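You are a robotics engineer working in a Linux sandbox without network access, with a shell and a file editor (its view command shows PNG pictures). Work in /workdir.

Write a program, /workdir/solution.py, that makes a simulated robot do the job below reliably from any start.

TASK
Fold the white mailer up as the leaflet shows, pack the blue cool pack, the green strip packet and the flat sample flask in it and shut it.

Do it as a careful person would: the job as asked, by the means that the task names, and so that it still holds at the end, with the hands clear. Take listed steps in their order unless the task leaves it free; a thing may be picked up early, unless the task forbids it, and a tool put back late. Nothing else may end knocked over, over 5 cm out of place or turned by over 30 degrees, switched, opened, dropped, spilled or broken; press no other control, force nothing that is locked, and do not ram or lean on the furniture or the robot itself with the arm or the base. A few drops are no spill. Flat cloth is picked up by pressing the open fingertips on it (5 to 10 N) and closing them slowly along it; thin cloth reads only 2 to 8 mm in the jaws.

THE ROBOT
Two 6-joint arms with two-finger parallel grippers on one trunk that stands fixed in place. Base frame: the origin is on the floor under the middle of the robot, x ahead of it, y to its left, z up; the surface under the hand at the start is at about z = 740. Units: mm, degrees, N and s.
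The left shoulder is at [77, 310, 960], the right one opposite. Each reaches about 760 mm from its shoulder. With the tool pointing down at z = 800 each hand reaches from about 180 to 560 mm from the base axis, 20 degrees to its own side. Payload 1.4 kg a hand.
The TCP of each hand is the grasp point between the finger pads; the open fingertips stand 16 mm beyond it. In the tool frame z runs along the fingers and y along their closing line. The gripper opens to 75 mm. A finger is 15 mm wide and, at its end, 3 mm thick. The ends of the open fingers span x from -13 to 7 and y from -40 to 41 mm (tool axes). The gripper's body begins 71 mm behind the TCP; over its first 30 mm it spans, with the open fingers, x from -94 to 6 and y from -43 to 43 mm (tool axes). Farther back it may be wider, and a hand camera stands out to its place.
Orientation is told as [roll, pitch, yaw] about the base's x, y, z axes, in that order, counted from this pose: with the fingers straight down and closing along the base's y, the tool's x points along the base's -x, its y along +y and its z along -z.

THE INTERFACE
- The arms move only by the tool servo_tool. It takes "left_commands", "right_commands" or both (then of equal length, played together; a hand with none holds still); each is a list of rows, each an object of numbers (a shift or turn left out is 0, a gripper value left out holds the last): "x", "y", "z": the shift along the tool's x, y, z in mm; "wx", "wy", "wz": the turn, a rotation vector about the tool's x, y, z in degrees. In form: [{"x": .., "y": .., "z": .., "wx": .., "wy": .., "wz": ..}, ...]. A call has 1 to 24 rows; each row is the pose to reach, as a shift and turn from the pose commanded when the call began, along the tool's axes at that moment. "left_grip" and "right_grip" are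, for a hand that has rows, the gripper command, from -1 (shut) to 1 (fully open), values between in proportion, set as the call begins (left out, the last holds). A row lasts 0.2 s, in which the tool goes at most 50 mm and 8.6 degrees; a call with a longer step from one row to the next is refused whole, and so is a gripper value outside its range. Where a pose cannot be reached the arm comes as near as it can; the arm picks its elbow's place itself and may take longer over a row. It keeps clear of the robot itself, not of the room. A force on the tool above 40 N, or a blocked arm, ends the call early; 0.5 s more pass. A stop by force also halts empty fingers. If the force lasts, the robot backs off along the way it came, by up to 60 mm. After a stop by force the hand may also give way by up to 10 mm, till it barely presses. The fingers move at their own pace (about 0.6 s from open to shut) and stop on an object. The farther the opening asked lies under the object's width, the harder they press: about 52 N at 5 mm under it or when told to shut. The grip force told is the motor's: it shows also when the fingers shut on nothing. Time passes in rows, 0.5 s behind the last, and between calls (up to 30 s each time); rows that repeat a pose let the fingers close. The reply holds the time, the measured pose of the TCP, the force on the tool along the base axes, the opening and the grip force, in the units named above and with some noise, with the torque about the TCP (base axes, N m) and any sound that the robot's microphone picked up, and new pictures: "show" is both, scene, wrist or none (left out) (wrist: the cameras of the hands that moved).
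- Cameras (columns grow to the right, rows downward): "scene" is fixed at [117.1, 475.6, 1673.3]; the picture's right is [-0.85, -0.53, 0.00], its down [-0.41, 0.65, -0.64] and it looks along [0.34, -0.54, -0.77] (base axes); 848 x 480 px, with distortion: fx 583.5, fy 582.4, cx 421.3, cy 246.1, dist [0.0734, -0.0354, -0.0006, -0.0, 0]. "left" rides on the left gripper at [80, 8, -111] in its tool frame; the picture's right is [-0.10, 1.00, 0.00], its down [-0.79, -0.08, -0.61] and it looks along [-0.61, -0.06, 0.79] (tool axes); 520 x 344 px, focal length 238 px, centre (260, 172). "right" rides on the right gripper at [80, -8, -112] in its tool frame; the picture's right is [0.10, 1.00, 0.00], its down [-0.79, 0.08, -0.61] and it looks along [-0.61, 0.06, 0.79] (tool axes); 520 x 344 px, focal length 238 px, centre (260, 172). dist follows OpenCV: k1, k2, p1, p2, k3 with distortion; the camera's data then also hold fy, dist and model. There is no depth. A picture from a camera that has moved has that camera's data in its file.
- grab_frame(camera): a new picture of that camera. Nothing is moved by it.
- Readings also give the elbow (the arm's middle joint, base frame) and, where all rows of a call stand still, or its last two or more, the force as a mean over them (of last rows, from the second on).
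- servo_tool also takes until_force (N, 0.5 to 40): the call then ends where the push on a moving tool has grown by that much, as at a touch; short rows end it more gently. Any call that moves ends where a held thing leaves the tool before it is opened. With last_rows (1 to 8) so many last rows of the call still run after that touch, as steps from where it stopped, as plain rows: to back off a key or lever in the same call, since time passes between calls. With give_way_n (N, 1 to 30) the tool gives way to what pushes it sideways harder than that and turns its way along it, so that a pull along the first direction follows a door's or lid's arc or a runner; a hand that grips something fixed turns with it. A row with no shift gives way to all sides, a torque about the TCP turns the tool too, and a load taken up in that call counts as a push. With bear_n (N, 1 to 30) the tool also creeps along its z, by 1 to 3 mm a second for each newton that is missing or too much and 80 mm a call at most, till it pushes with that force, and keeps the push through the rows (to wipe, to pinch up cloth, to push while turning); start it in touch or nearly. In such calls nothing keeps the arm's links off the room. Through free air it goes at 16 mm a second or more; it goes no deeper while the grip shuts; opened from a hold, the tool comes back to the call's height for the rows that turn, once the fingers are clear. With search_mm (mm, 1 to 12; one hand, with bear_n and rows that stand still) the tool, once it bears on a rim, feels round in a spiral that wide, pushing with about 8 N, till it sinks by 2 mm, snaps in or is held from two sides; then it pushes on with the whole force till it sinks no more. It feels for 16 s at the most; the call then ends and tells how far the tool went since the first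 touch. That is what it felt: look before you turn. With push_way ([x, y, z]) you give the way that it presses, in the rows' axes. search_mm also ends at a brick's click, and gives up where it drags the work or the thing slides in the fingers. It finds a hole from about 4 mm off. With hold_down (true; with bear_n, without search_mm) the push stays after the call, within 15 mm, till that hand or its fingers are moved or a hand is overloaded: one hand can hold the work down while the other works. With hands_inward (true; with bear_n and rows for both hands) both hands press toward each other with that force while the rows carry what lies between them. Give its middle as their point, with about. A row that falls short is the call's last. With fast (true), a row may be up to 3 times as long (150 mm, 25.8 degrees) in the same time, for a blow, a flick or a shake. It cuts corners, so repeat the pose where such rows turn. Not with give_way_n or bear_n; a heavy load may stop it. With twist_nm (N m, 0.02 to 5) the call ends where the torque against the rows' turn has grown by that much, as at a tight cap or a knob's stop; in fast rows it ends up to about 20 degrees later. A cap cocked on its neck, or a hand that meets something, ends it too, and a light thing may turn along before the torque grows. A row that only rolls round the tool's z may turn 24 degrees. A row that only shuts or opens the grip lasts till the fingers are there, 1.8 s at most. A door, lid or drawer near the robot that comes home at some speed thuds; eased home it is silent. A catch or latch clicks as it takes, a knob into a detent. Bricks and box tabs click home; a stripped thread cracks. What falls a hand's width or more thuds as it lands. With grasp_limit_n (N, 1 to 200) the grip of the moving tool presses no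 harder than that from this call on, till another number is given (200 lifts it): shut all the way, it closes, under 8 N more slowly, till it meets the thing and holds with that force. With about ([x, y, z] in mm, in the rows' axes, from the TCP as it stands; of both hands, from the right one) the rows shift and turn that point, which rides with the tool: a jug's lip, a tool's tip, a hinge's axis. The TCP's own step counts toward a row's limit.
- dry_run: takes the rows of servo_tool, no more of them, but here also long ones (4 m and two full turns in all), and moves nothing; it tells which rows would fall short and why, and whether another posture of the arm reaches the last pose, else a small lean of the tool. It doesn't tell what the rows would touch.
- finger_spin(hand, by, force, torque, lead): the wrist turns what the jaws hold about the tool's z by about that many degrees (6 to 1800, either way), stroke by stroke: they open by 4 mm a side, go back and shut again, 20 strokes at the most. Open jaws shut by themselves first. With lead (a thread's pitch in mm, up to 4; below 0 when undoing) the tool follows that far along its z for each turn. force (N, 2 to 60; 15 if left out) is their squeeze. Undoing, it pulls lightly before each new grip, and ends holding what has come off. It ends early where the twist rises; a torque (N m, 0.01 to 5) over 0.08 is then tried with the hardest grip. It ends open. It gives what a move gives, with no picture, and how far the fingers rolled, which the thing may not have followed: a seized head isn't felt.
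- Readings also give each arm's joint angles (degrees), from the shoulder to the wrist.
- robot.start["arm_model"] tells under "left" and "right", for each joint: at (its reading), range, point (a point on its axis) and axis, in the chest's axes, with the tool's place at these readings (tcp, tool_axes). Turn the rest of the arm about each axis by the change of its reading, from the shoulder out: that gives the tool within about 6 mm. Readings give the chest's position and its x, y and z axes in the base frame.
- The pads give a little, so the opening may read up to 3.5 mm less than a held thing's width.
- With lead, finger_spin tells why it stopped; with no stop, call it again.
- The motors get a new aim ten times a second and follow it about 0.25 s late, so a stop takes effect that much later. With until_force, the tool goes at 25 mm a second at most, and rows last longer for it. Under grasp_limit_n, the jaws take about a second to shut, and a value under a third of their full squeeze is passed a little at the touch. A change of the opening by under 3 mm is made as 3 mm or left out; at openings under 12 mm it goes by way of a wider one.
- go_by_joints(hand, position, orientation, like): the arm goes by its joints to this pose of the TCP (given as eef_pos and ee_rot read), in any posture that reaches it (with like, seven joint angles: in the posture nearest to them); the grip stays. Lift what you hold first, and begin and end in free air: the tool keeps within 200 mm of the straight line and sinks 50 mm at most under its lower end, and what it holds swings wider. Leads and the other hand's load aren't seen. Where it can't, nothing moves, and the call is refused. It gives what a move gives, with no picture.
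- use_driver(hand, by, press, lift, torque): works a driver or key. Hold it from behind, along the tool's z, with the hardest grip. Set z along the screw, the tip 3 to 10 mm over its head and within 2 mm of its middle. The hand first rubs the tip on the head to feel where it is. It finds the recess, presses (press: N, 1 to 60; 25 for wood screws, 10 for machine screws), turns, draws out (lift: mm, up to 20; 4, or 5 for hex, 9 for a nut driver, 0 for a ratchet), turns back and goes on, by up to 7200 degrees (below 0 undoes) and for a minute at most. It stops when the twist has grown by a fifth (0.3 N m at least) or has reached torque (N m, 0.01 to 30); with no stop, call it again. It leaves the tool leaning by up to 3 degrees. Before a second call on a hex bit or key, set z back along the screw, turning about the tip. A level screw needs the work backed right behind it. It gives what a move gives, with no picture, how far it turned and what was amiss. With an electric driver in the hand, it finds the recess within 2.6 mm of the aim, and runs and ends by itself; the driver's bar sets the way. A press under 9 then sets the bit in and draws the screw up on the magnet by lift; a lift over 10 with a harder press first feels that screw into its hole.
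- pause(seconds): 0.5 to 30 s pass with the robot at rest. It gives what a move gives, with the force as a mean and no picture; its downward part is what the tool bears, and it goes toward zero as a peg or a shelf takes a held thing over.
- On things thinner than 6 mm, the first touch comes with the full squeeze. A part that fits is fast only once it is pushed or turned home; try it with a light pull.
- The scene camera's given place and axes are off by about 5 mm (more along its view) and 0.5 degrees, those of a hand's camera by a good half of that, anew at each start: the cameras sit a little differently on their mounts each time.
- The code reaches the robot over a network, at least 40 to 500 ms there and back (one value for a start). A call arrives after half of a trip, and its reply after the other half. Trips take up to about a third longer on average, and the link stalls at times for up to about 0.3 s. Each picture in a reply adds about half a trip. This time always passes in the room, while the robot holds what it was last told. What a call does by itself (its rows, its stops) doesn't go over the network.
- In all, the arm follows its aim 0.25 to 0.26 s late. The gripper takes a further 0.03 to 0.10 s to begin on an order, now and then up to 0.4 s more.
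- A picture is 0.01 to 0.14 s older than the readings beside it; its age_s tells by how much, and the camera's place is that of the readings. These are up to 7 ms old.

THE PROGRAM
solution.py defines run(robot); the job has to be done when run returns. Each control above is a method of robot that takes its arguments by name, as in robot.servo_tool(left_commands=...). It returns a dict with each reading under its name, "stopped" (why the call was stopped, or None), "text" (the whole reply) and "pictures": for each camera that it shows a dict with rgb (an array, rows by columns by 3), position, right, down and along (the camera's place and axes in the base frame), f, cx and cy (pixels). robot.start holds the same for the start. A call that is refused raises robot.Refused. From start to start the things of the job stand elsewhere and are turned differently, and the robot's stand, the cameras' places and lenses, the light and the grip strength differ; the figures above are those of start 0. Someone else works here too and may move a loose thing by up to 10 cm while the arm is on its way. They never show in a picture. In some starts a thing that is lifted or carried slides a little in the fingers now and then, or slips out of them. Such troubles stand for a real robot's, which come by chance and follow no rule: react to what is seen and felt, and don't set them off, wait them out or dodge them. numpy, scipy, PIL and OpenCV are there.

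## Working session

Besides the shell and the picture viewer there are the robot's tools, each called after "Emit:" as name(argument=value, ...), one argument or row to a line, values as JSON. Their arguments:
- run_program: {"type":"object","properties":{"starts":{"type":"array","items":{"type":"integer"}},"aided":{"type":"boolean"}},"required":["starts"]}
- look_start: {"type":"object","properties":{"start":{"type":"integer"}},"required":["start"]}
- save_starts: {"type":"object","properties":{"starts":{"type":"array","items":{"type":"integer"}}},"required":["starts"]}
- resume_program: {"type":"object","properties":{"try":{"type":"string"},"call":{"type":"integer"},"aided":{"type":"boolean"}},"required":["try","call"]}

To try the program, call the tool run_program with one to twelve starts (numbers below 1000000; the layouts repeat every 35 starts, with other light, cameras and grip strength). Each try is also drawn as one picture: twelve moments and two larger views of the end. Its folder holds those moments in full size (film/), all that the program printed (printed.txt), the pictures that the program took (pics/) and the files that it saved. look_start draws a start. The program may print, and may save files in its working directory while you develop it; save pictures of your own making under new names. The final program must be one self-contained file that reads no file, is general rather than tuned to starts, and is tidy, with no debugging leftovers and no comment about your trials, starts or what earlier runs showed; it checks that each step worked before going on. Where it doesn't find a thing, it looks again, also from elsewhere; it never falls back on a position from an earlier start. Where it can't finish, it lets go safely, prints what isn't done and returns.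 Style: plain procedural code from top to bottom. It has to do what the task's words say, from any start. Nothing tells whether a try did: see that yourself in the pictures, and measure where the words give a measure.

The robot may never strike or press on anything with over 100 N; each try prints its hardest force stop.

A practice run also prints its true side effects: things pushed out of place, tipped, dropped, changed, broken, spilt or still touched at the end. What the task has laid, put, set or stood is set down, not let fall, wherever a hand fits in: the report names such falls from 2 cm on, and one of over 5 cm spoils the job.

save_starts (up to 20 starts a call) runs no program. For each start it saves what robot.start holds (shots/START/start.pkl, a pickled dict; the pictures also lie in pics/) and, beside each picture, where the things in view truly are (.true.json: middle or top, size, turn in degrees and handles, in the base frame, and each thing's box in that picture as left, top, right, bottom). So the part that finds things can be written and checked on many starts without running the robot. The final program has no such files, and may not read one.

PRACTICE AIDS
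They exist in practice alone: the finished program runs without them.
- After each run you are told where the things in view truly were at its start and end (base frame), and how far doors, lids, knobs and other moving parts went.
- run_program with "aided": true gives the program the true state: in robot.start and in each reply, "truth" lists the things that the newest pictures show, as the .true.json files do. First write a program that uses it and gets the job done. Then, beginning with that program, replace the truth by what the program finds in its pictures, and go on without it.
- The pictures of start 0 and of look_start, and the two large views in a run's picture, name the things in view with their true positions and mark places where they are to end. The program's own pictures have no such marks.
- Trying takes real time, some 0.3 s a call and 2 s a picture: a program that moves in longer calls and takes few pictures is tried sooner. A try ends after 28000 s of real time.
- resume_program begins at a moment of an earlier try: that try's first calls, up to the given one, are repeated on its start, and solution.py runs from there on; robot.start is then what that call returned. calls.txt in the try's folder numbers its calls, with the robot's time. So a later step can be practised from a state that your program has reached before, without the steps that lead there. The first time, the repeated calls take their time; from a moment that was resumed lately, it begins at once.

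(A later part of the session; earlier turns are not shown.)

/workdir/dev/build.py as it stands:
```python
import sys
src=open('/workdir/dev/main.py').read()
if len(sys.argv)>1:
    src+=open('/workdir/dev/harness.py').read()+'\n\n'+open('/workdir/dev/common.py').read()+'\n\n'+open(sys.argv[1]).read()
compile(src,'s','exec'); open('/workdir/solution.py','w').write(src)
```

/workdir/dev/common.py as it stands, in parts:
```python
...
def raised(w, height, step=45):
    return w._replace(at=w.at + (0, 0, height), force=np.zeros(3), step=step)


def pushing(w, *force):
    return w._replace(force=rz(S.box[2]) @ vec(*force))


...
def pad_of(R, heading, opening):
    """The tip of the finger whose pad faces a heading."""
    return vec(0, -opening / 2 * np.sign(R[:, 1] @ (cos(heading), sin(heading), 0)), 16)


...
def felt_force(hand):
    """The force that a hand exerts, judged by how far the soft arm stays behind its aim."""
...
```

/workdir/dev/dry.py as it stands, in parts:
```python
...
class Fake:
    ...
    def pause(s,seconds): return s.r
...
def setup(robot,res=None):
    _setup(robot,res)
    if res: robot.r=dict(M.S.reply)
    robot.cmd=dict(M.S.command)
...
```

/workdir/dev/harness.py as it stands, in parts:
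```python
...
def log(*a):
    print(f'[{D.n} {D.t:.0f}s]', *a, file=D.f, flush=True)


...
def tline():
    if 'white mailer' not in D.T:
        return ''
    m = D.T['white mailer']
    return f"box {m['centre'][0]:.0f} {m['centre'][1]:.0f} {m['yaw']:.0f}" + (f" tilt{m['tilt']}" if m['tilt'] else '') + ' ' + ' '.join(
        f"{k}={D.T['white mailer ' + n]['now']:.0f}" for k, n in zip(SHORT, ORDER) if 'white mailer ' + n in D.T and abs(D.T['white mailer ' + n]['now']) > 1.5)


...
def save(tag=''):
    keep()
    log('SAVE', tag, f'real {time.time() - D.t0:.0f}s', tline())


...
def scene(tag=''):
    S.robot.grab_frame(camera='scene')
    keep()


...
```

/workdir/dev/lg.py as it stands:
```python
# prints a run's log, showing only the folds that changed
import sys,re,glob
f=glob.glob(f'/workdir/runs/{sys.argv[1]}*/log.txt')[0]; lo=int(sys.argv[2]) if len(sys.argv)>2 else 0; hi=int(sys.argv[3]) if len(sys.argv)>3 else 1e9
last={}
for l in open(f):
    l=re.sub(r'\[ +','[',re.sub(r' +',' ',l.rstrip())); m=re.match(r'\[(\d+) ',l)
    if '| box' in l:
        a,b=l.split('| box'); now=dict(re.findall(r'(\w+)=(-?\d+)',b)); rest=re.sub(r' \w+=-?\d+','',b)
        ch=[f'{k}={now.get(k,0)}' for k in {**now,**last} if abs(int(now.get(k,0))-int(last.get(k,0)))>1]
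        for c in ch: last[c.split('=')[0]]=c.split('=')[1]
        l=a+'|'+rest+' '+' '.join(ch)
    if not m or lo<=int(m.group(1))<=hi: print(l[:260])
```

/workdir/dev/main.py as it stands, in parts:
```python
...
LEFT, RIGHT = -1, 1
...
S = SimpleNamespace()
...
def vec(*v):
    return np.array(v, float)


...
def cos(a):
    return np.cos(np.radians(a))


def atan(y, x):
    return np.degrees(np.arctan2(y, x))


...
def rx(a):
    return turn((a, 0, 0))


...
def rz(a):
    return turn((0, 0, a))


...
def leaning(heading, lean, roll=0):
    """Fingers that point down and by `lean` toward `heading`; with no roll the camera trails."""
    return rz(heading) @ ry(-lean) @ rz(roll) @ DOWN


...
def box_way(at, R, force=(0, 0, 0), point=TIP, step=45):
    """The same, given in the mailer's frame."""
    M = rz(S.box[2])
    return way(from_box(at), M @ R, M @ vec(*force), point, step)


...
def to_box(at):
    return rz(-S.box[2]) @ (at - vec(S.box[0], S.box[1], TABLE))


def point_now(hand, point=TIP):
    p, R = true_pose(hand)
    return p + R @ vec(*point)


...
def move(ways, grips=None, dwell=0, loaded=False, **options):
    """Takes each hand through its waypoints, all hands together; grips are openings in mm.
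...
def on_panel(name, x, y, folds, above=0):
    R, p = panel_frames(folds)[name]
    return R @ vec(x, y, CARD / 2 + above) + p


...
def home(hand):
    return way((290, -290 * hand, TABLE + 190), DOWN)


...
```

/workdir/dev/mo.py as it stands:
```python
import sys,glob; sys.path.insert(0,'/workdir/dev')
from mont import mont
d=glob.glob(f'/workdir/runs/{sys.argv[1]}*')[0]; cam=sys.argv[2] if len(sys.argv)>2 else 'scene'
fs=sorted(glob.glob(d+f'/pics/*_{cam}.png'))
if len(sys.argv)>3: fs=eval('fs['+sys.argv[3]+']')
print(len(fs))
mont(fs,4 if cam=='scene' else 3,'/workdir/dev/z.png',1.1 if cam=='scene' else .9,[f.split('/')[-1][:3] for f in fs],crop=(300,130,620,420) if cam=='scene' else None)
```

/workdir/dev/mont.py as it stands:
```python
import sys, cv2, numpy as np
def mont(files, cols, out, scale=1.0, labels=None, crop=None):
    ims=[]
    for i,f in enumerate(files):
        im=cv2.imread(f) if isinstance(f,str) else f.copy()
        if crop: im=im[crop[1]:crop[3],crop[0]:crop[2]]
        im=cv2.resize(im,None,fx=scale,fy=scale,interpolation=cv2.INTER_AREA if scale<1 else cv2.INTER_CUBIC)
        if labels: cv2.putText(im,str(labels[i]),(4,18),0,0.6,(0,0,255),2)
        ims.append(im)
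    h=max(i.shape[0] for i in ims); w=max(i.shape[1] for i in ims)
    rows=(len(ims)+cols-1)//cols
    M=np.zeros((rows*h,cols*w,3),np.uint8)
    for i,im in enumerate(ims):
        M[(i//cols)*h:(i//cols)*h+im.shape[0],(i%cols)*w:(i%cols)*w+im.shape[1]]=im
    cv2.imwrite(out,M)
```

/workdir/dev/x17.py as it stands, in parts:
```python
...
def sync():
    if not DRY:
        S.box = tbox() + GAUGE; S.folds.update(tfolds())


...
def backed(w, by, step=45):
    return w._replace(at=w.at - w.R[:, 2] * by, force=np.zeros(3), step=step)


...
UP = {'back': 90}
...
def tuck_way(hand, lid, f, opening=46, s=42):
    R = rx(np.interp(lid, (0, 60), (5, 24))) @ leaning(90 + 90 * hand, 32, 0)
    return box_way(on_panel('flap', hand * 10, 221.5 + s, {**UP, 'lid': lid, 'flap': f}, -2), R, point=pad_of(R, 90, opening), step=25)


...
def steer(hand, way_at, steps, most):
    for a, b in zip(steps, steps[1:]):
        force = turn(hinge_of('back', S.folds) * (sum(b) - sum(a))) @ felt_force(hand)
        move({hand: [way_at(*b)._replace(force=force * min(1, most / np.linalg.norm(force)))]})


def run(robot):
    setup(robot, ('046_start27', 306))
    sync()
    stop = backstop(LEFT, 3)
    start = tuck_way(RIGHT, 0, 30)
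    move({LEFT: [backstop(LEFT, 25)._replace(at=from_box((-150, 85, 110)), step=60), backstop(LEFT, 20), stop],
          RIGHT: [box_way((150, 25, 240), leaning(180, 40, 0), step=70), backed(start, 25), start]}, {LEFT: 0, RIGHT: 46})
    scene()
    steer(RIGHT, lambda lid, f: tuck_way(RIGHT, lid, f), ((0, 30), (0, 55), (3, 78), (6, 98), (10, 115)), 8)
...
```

```bash
cd /workdir/dev; python lg.py 047 | cut -c1-200; python mo.py 047
```

```text
[307 417s] L aim[-55 65 30] tip[-58 61 17] f[0 0 2] w0 R aim[10 58 208] tip[6 57 212] f[0 0 -1] w46 | 418 -21 -88 F=90 B=91 Tk=45 lfe=90 lbe=90 lO=90 lT=89 lI=90 lW=94 rfe=90 rbe=90 rO=90 rT=82 rI=97 
[309 418s] R aim[10 44 197] tip[9 47 193] f[1 0 1] w46 | 418 -21 -88 Lid=4 Tk=47
[310 419s] R aim[10 30 180] tip[8 36 185] f[1 -1 0] w46 | 418 -21 -88 Lid=11 Tk=50
[311 420s] R aim[10 25 163] tip[10 24 172] f[0 0 -3] w46 | 418 -21 -88 Lid=16 Tk=71
[312 421s] R aim[10 23 148] tip[9 22 155] f[0 2 -5] w46 | 418 -21 -88 Lid=18 Tk=108
[314 422s] L aim[-55 62 30] tip[-57 56 21] f[0 -1 1] w0 | 418 -21 -87 
[315 423s] R aim[10 7 133] tip[10 16 129] f[1 1 -2] w46 | 418 -21 -87 Lid=12 Tk=130
[316 424s] R aim[10 -7 116] tip[9 8 125] f[1 -1 -2] w46 | 418 -21 -87 Lid=18
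[317 425s] R aim[10 -15 99] tip[8 2 112] f[0 -2 -3] w46 | 417 -21 -87 Lid=26
[318 425s] SAVE before entry real 349s box 417 -21 -87 F=90 B=91 Lid=26 Tk=130 lfe=90 lbe=90 lO=90 lT=89 lI=90 lW=94 rfe=90 rbe=90 rO=90 rT=82 rI=97 rW=95
[319 426s] R aim[10 -19 84] tip[8 -2 99] f[0 -3 -5] w46 | 416 -20 -88 Lid=33
[320 426s] R aim[10 -22 71] tip[7 -3 86] f[0 -4 -6] w47 | 415 -20 -88 Lid=42 Tk=135
[321 426s] SAVE entered real 356s box 415 -20 -88 F=90 B=91 Lid=42 Tk=135 lfe=90 lbe=90 lO=90 lT=89 lI=90 lW=94 rfe=90 rbe=90 rO=90 rT=82 rI=97 rW=95
[321 426s] upper [6.8 16.8 96.8]
[322 427s] R aim[7 -18 82] tip[9 -11 82] f[0 -2 -3] w75 | 409 -21 -88 Lid=30 Tk=84
[323 429s] R aim[10 -59 89] tip[6 -22 96] f[0 -4 -8] w75 | 394 -19 -89 Lid=13 Tk=78
[324 430s] R aim[10 -60 80] tip[6 -21 97] f[-1 -3 -12] w75 | 393 -19 -89 Lid=11
[325 430s] R aim[10 -60 75] tip[6 -20 98] f[-2 -3 -13] w75 | 393 -19 -89 
[326 432s] R aim[10 -60 75] tip[7 -21 97] f[-2 -3 -17] w75 | 393 -19 -89 
[328 434s] L aim[-150 85 110] tip[-151 81 103] f[0 1 1] w0 R aim[10 -60 155] tip[15 -58 150] f[-1 -1 1] w75 | 347 -31 -91 tilt2 Tk=69
[331 440s] SAVE shut real 402s box 347 -31 -91 tilt2 F=90 B=90 Lid=10 Tk=69 lfe=90 lbe=90 lO=90 lT=89 lI=90 lW=94 rfe=90 rbe=90 rO=90 rT=82 rI=97 rW=95
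8
```

View /workdir/dev/z.png

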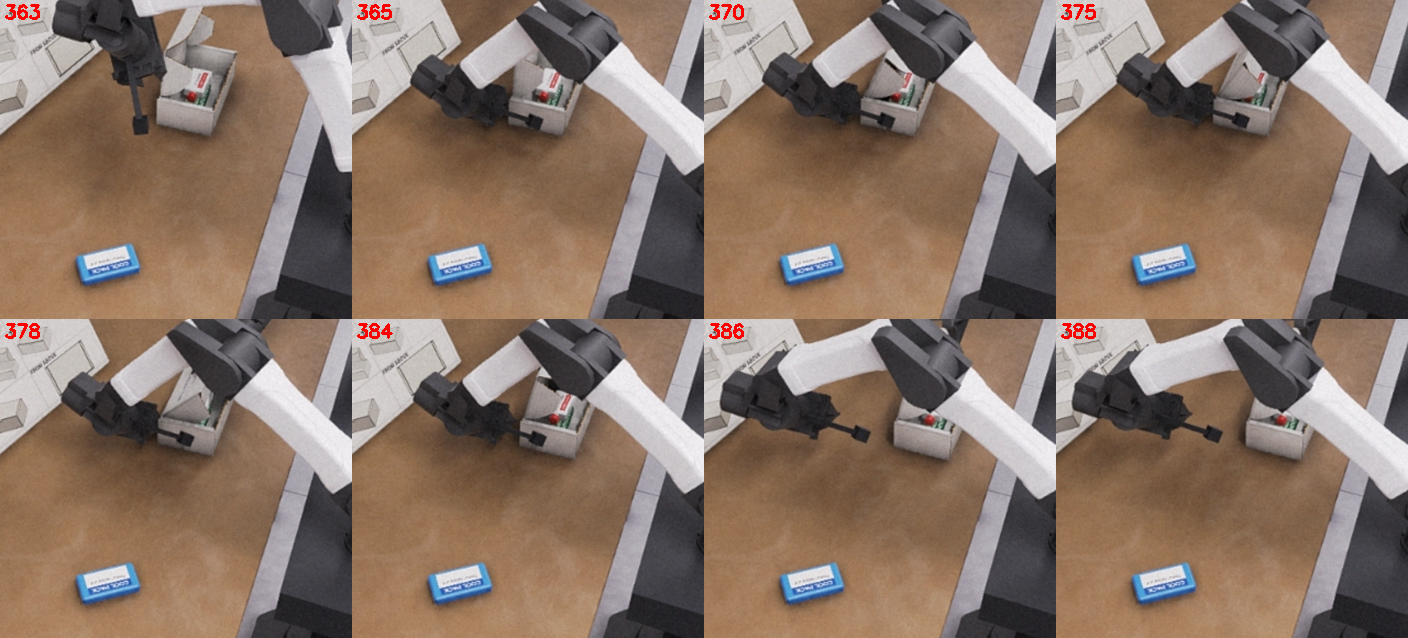

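```bash
cd /workdir/dev
python - <<'E'
s=open('x17.py').read()
a=s.index("def run(robot)")
s=s[:a]+'''def corner_way(hand, lid, opening, force=0):
    lean = max(3, lid - 25)
    R = rx(lean) @ leaning(90 + 90 * hand, 32, 0)
    at = on_panel('lid', hand * 42, 221.5 - 47 / cos(lid - lean), {**UP, 'lid': lid}, -1.3)
    return box_way(at, R, rx(lid + 20) @ vec(0, -force, 0), pad_of(R, -90, opening), 20)


def lid_angle(hand):
    at = to_box(point_now(hand, S.aim[hand].point))
    return atan(54 - at[1], at[2] - 64.3) + 1.5


def top_way(hand, lid, press=0):
    return box_way(on_panel('lid', hand * 58, 195, {**UP, 'lid': lid}, -1.3), rx((lid - 90) / 3) @ leaning(90 + 90 * hand, 48, 0), rx((lid - 90) / 2) @ vec(0, 0, -press), step=20)


def run(robot):
    setup(robot, ('046_start27', 306))
    sync()
    tw = lambda lid, f: tuck_way(RIGHT, lid, f, 56, 44)._replace(at=tuck_way(RIGHT, lid, f, 56, 44).at + rz(S.box[2]) @ vec(32, 0, 0))
    start = tw(0, 35)
    move({RIGHT: [box_way((150, 25, 240), leaning(180, 40, 0), step=70), backed(start, 25), start]}, {LEFT: 0, RIGHT: 56})
    steer(RIGHT, tw, ((0, 35), (3, 62), (7, 84), (10, 104)), 6)
    move({RIGHT: [pushing(corner_way(RIGHT, 14, 56), 0, 0, -5)]}, dwell=1)
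    scene()
    save('caught')
    force = 4
    for _ in range(9):
        lid = lid_angle(RIGHT)
        log('lid', lid, force)
        if lid > 63:
            break
        opening = 56 if lid < 18 else 60
        move({RIGHT: [corner_way(RIGHT, min(lid + 14, 69), opening, force)]}, {RIGHT: opening})
        force = np.clip(felt_force(RIGHT) @ rz(S.box[2]) @ rx(lid_angle(RIGHT) + 20) @ (0, -1, 0), 2, 9)
    scene()
    save('entered')
    w = top_way(LEFT, 62)
    move({LEFT: [box_way((-130, 0, 150), leaning(0, 48, 0), step=70), raised(w, 25), w, top_way(LEFT, 70, 6)]})
    move({LEFT: [top_way(LEFT, 80, 10)], RIGHT: [raised(S.aim[RIGHT], 0)]})
    scene()
    move({RIGHT: [backed(S.aim[RIGHT], 70)]})
    move({LEFT: [top_way(LEFT, 90, 12)], RIGHT: [home(RIGHT)]}, dwell=3)
    scene()
    save('pressed')
    S.robot.pause(seconds=20)
    log(tline())
    move({LEFT: [raised(S.aim[LEFT], 0), raised(S.aim[LEFT], 80), home(LEFT)]})
    scene()
    S.robot.pause(seconds=5)
    scene()
    save('shut')
'''
open('x18.py','w').write(s)
E
python build.py x18.py && python dry.py
```

```text
sim time 21.8 calls 328
```

Emit:
resume_program(
  try="047_start27",
  call=306,
  aided=true,
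)

```text
start 27: the program ran to its end; ended at 459 s after 19 calls; force stops 0; side effects: none; picture: runs/048_start27/film.png
truly, at the start (base frame, mm): white mailer middle [361.0, 37.0, 741.0], turned -91.0 degrees; blue cool pack middle [421.0, 439.0, 748.0], turned 39.0 degrees; white mailer inside top [365.0, 37.0, 743.0], turned -91.0 degrees; green strip packet middle [592.0, 240.0, 748.0], turned -155.0 degrees; flat sample flask middle [461.0, -242.0, 750.0], turned 96.0 degrees; white mailer left inner wall middle [364.0, 236.0, 741.0], turned to 0.0 degrees (shut 90.0, open 0.0); white mailer right outer wall middle [359.0, -93.0, 741.0], turned to -0.0 degrees (shut 90.0, open 0.0); white mailer right front ear middle [275.0, -80.0, 741.0], turned to -0.0 degrees (shut 90.0, open 0.0); white mailer right wall top middle [359.0, -128.0, 741.0], turned to 0.0 degrees (shut 90.0, open 0.0); white mailer left wall top middle [363.0, 202.0, 741.0], turned to 0.0 degrees (shut 90.0, open 0.0); white mailer right inner wall middle [358.0, -162.0, 741.0], turned to 0.0 degrees (shut 90.0, open 0.0); white mailer left outer wall middle [363.0, 167.0, 741.0], turned to -0.0 degrees (shut 90.0, open 0.0); white mailer right back ear middle [443.0, -83.0, 741.0], turned to 0.0 degrees (shut 90.0, open 0.0); white mailer front wall middle [276.0, 38.0, 741.0], turned to 0.0 degrees (shut 90.0, open 0.0); white mailer left front ear middle [278.0, 157.0, 741.0], turned to -0.0 degrees (shut 90.0, open 0.0); white mailer left back ear middle [447.0, 155.0, 741.0], turned to 0.0 degrees (shut 90.0, open 0.0)
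truly, at the end (base frame, mm): white mailer middle [439.0, -22.0, 741.0], turned -84.0 degrees; blue cool pack middle [426.0, 432.0, 748.0], turned 38.0 degrees; white mailer inside top [443.0, -21.0, 743.0], turned -84.0 degrees; green strip packet middle [436.0, -14.0, 751.0], turned 98.0 degrees; flat sample flask middle [443.0, -29.0, 770.0], turned 96.0 degrees; white mailer left wall top middle [429.0, 73.0, 805.0], turned to 88.8 degrees (shut 90.0, open 0.0); white mailer left lid wing middle [426.0, 63.0, 816.0], turned to 93.8 degrees (shut 90.0, open 0.0); white mailer right lid wing middle [444.0, -106.0, 816.0], turned to 95.2 degrees (shut 90.0, open 0.0); white mailer right wall top middle [448.0, -116.0, 805.0], turned to 82.3 degrees (shut 90.0, open 0.0); white mailer right front ear middle [419.0, -119.0, 771.0], turned to 89.5 degrees (shut 90.0, open 0.0); white mailer left outer wall middle [429.0, 76.0, 773.0], turned to 89.6 degrees (shut 90.0, open 0.0); white mailer tuck flap middle [378.0, -28.0, 864.0], turned to 35.5 degrees (shut 90.0, open 0.0); white mailer left inner wall middle [430.0, 69.0, 774.0], turned to 90.5 degrees (shut 90.0, open 0.0); white mailer right outer wall middle [449.0, -120.0, 773.0], turned to 89.6 degrees (shut 90.0, open 0.0); white mailer right inner wall middle [448.0, -113.0, 774.0], turned to 97.0 degrees (shut 90.0, open 0.0); white mailer front wall middle [386.0, -27.0, 773.0], turned to 91.0 degrees (shut 90.0, open 0.0)
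truly, parts that move: white mailer left inner wall turns from 90 (shut) to 0 (open) degrees: 0 at the start, 0 to 90.5 on the way, 90.5 at the end; white mailer right outer wall turns from 90 (shut) to 0 (open) degrees: -0 at the start, -0 to 89.6 on the way, 89.6 at the end; white mailer right front ear turns from 90 (shut) to 0 (open) degrees: -0 at the start, -0 to 89.5 on the way, 89.5 at the end; white mailer right wall top turns from 90 (shut) to 0 (open) degrees: 0 at the start, 0 to 82.3 on the way, 82.3 at the end; white mailer left wall top turns from 90 (shut) to 0 (open) degrees: 0 at the start, 0 to 88.8 on the way, 88.8 at the end; white mailer right inner wall turns from 90 (shut) to 0 (open) degrees: 0 at the start, 0 to 97 on the way, 97 at the end; white mailer left outer wall turns from 90 (shut) to 0 (open) degrees: -0 at the start, -0 to 89.6 on the way, 89.6 at the end; white mailer right back ear turns from 90 (shut) to 0 (open) degrees: 0 at the start, 0 to 0 on the way, 0 at the end
```

```bash
cd /workdir/dev; python lg.py 048 | cut -c1-200; python mo.py 048
```

```text
[307 417s] L aim[-200 30 190] tip[-201 29 187] f[0 0 1] w0 R aim[42 58 208] tip[40 57 211] f[0 0 0] w56 | 418 -21 -88 F=90 B=91 Tk=45 lfe=90 lbe=90 lO=90 lT=89 lI=90 lW=94 rfe=90 rbe=90 rO=90 rT=82 rI
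[308 418s] R aim[42 37 192] tip[40 44 195] f[1 -1 0] w56 | 418 -21 -88 Lid=5 Tk=49
[309 419s] R aim[42 25 173] tip[41 32 181] f[0 -1 -2] w56 | 418 -21 -88 Lid=14 Tk=58
[310 420s] R aim[42 23 155] tip[42 20 163] f[-1 1 -5] w57 | 418 -21 -88 Lid=20 Tk=81
[311 421s] R aim[42 14 118] tip[47 -9 101] f[0 2 -3] w57 | 437 -21 -85 Lid=62 Tk=61
[312 421s] SAVE caught real 15s box 437 -21 -85 F=90 B=91 Lid=62 Tk=61 lfe=90 lbe=90 lO=90 lT=89 lI=90 lW=94 rfe=90 rbe=90 rO=90 rT=82 rI=97 rW=95
[312 421s] lid 46.26852252976764 4
[313 423s] R aim[42 -16 74] tip[50 -29 57] f[0 0 -2] w60 | 438 -22 -85 Lid=85 Tk=57
[313 423s] lid 83.51619216381881 2.2562388418910566
[314 423s] SAVE entered real 20s box 438 -22 -85 F=91 B=91 Lid=85 Tk=57 lfe=90 lbe=90 lO=90 lT=89 lI=90 lW=94 rfe=90 rbe=90 rO=90 rT=82 rI=97 rW=95
[315 425s] L aim[-58 -19 92] tip[-71 -35 74] f[1 0 -4] w0 | 438 -22 -84 Tk=54
[316 426s] L aim[-58 -23 79] tip[-61 -28 71] f[0 -1 -8] w0 R aim[42 -16 74] tip[49 -30 57] f[0 1 2] w60 | 438 -22 -84 
[318 427s] R aim[79 -50 123] tip[79 -49 121] f[0 -1 1] w60 | 439 -22 -84 Lid=87 Tk=38
[319 430s] L aim[-58 -24 66] tip[-54 -20 68] f[-1 -1 -12] w0 R aim[273 -136 190] tip[275 -136 190] f[0 0 0] w60 | 439 -22 -84 Tk=34
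[320 430s] SAVE pressed real 44s box 439 -22 -84 F=91 B=91 Lid=87 Tk=34 lfe=90 lbe=90 lO=90 lT=89 lI=90 lW=94 rfe=90 rbe=90 rO=90 rT=82 rI=97 rW=95
[321 451s] box 439 -22 -84 F=91 B=91 Lid=87 Tk=33 lfe=90 lbe=90 lO=90 lT=89 lI=90 lW=94 rfe=90 rbe=90 rO=90 rT=82 rI=97 rW=95
[322 453s] L aim[-306 -115 190] tip[-306 -118 187] f[0 0 1] w0 | 439 -22 -84 Tk=36
[325 459s] SAVE shut real 103s box 439 -22 -84 F=91 B=91 Lid=87 Tk=36 lfe=90 lbe=90 lO=90 lT=89 lI=90 lW=94 rfe=90 rbe=90 rO=90 rT=82 rI=97 rW=95
7
```

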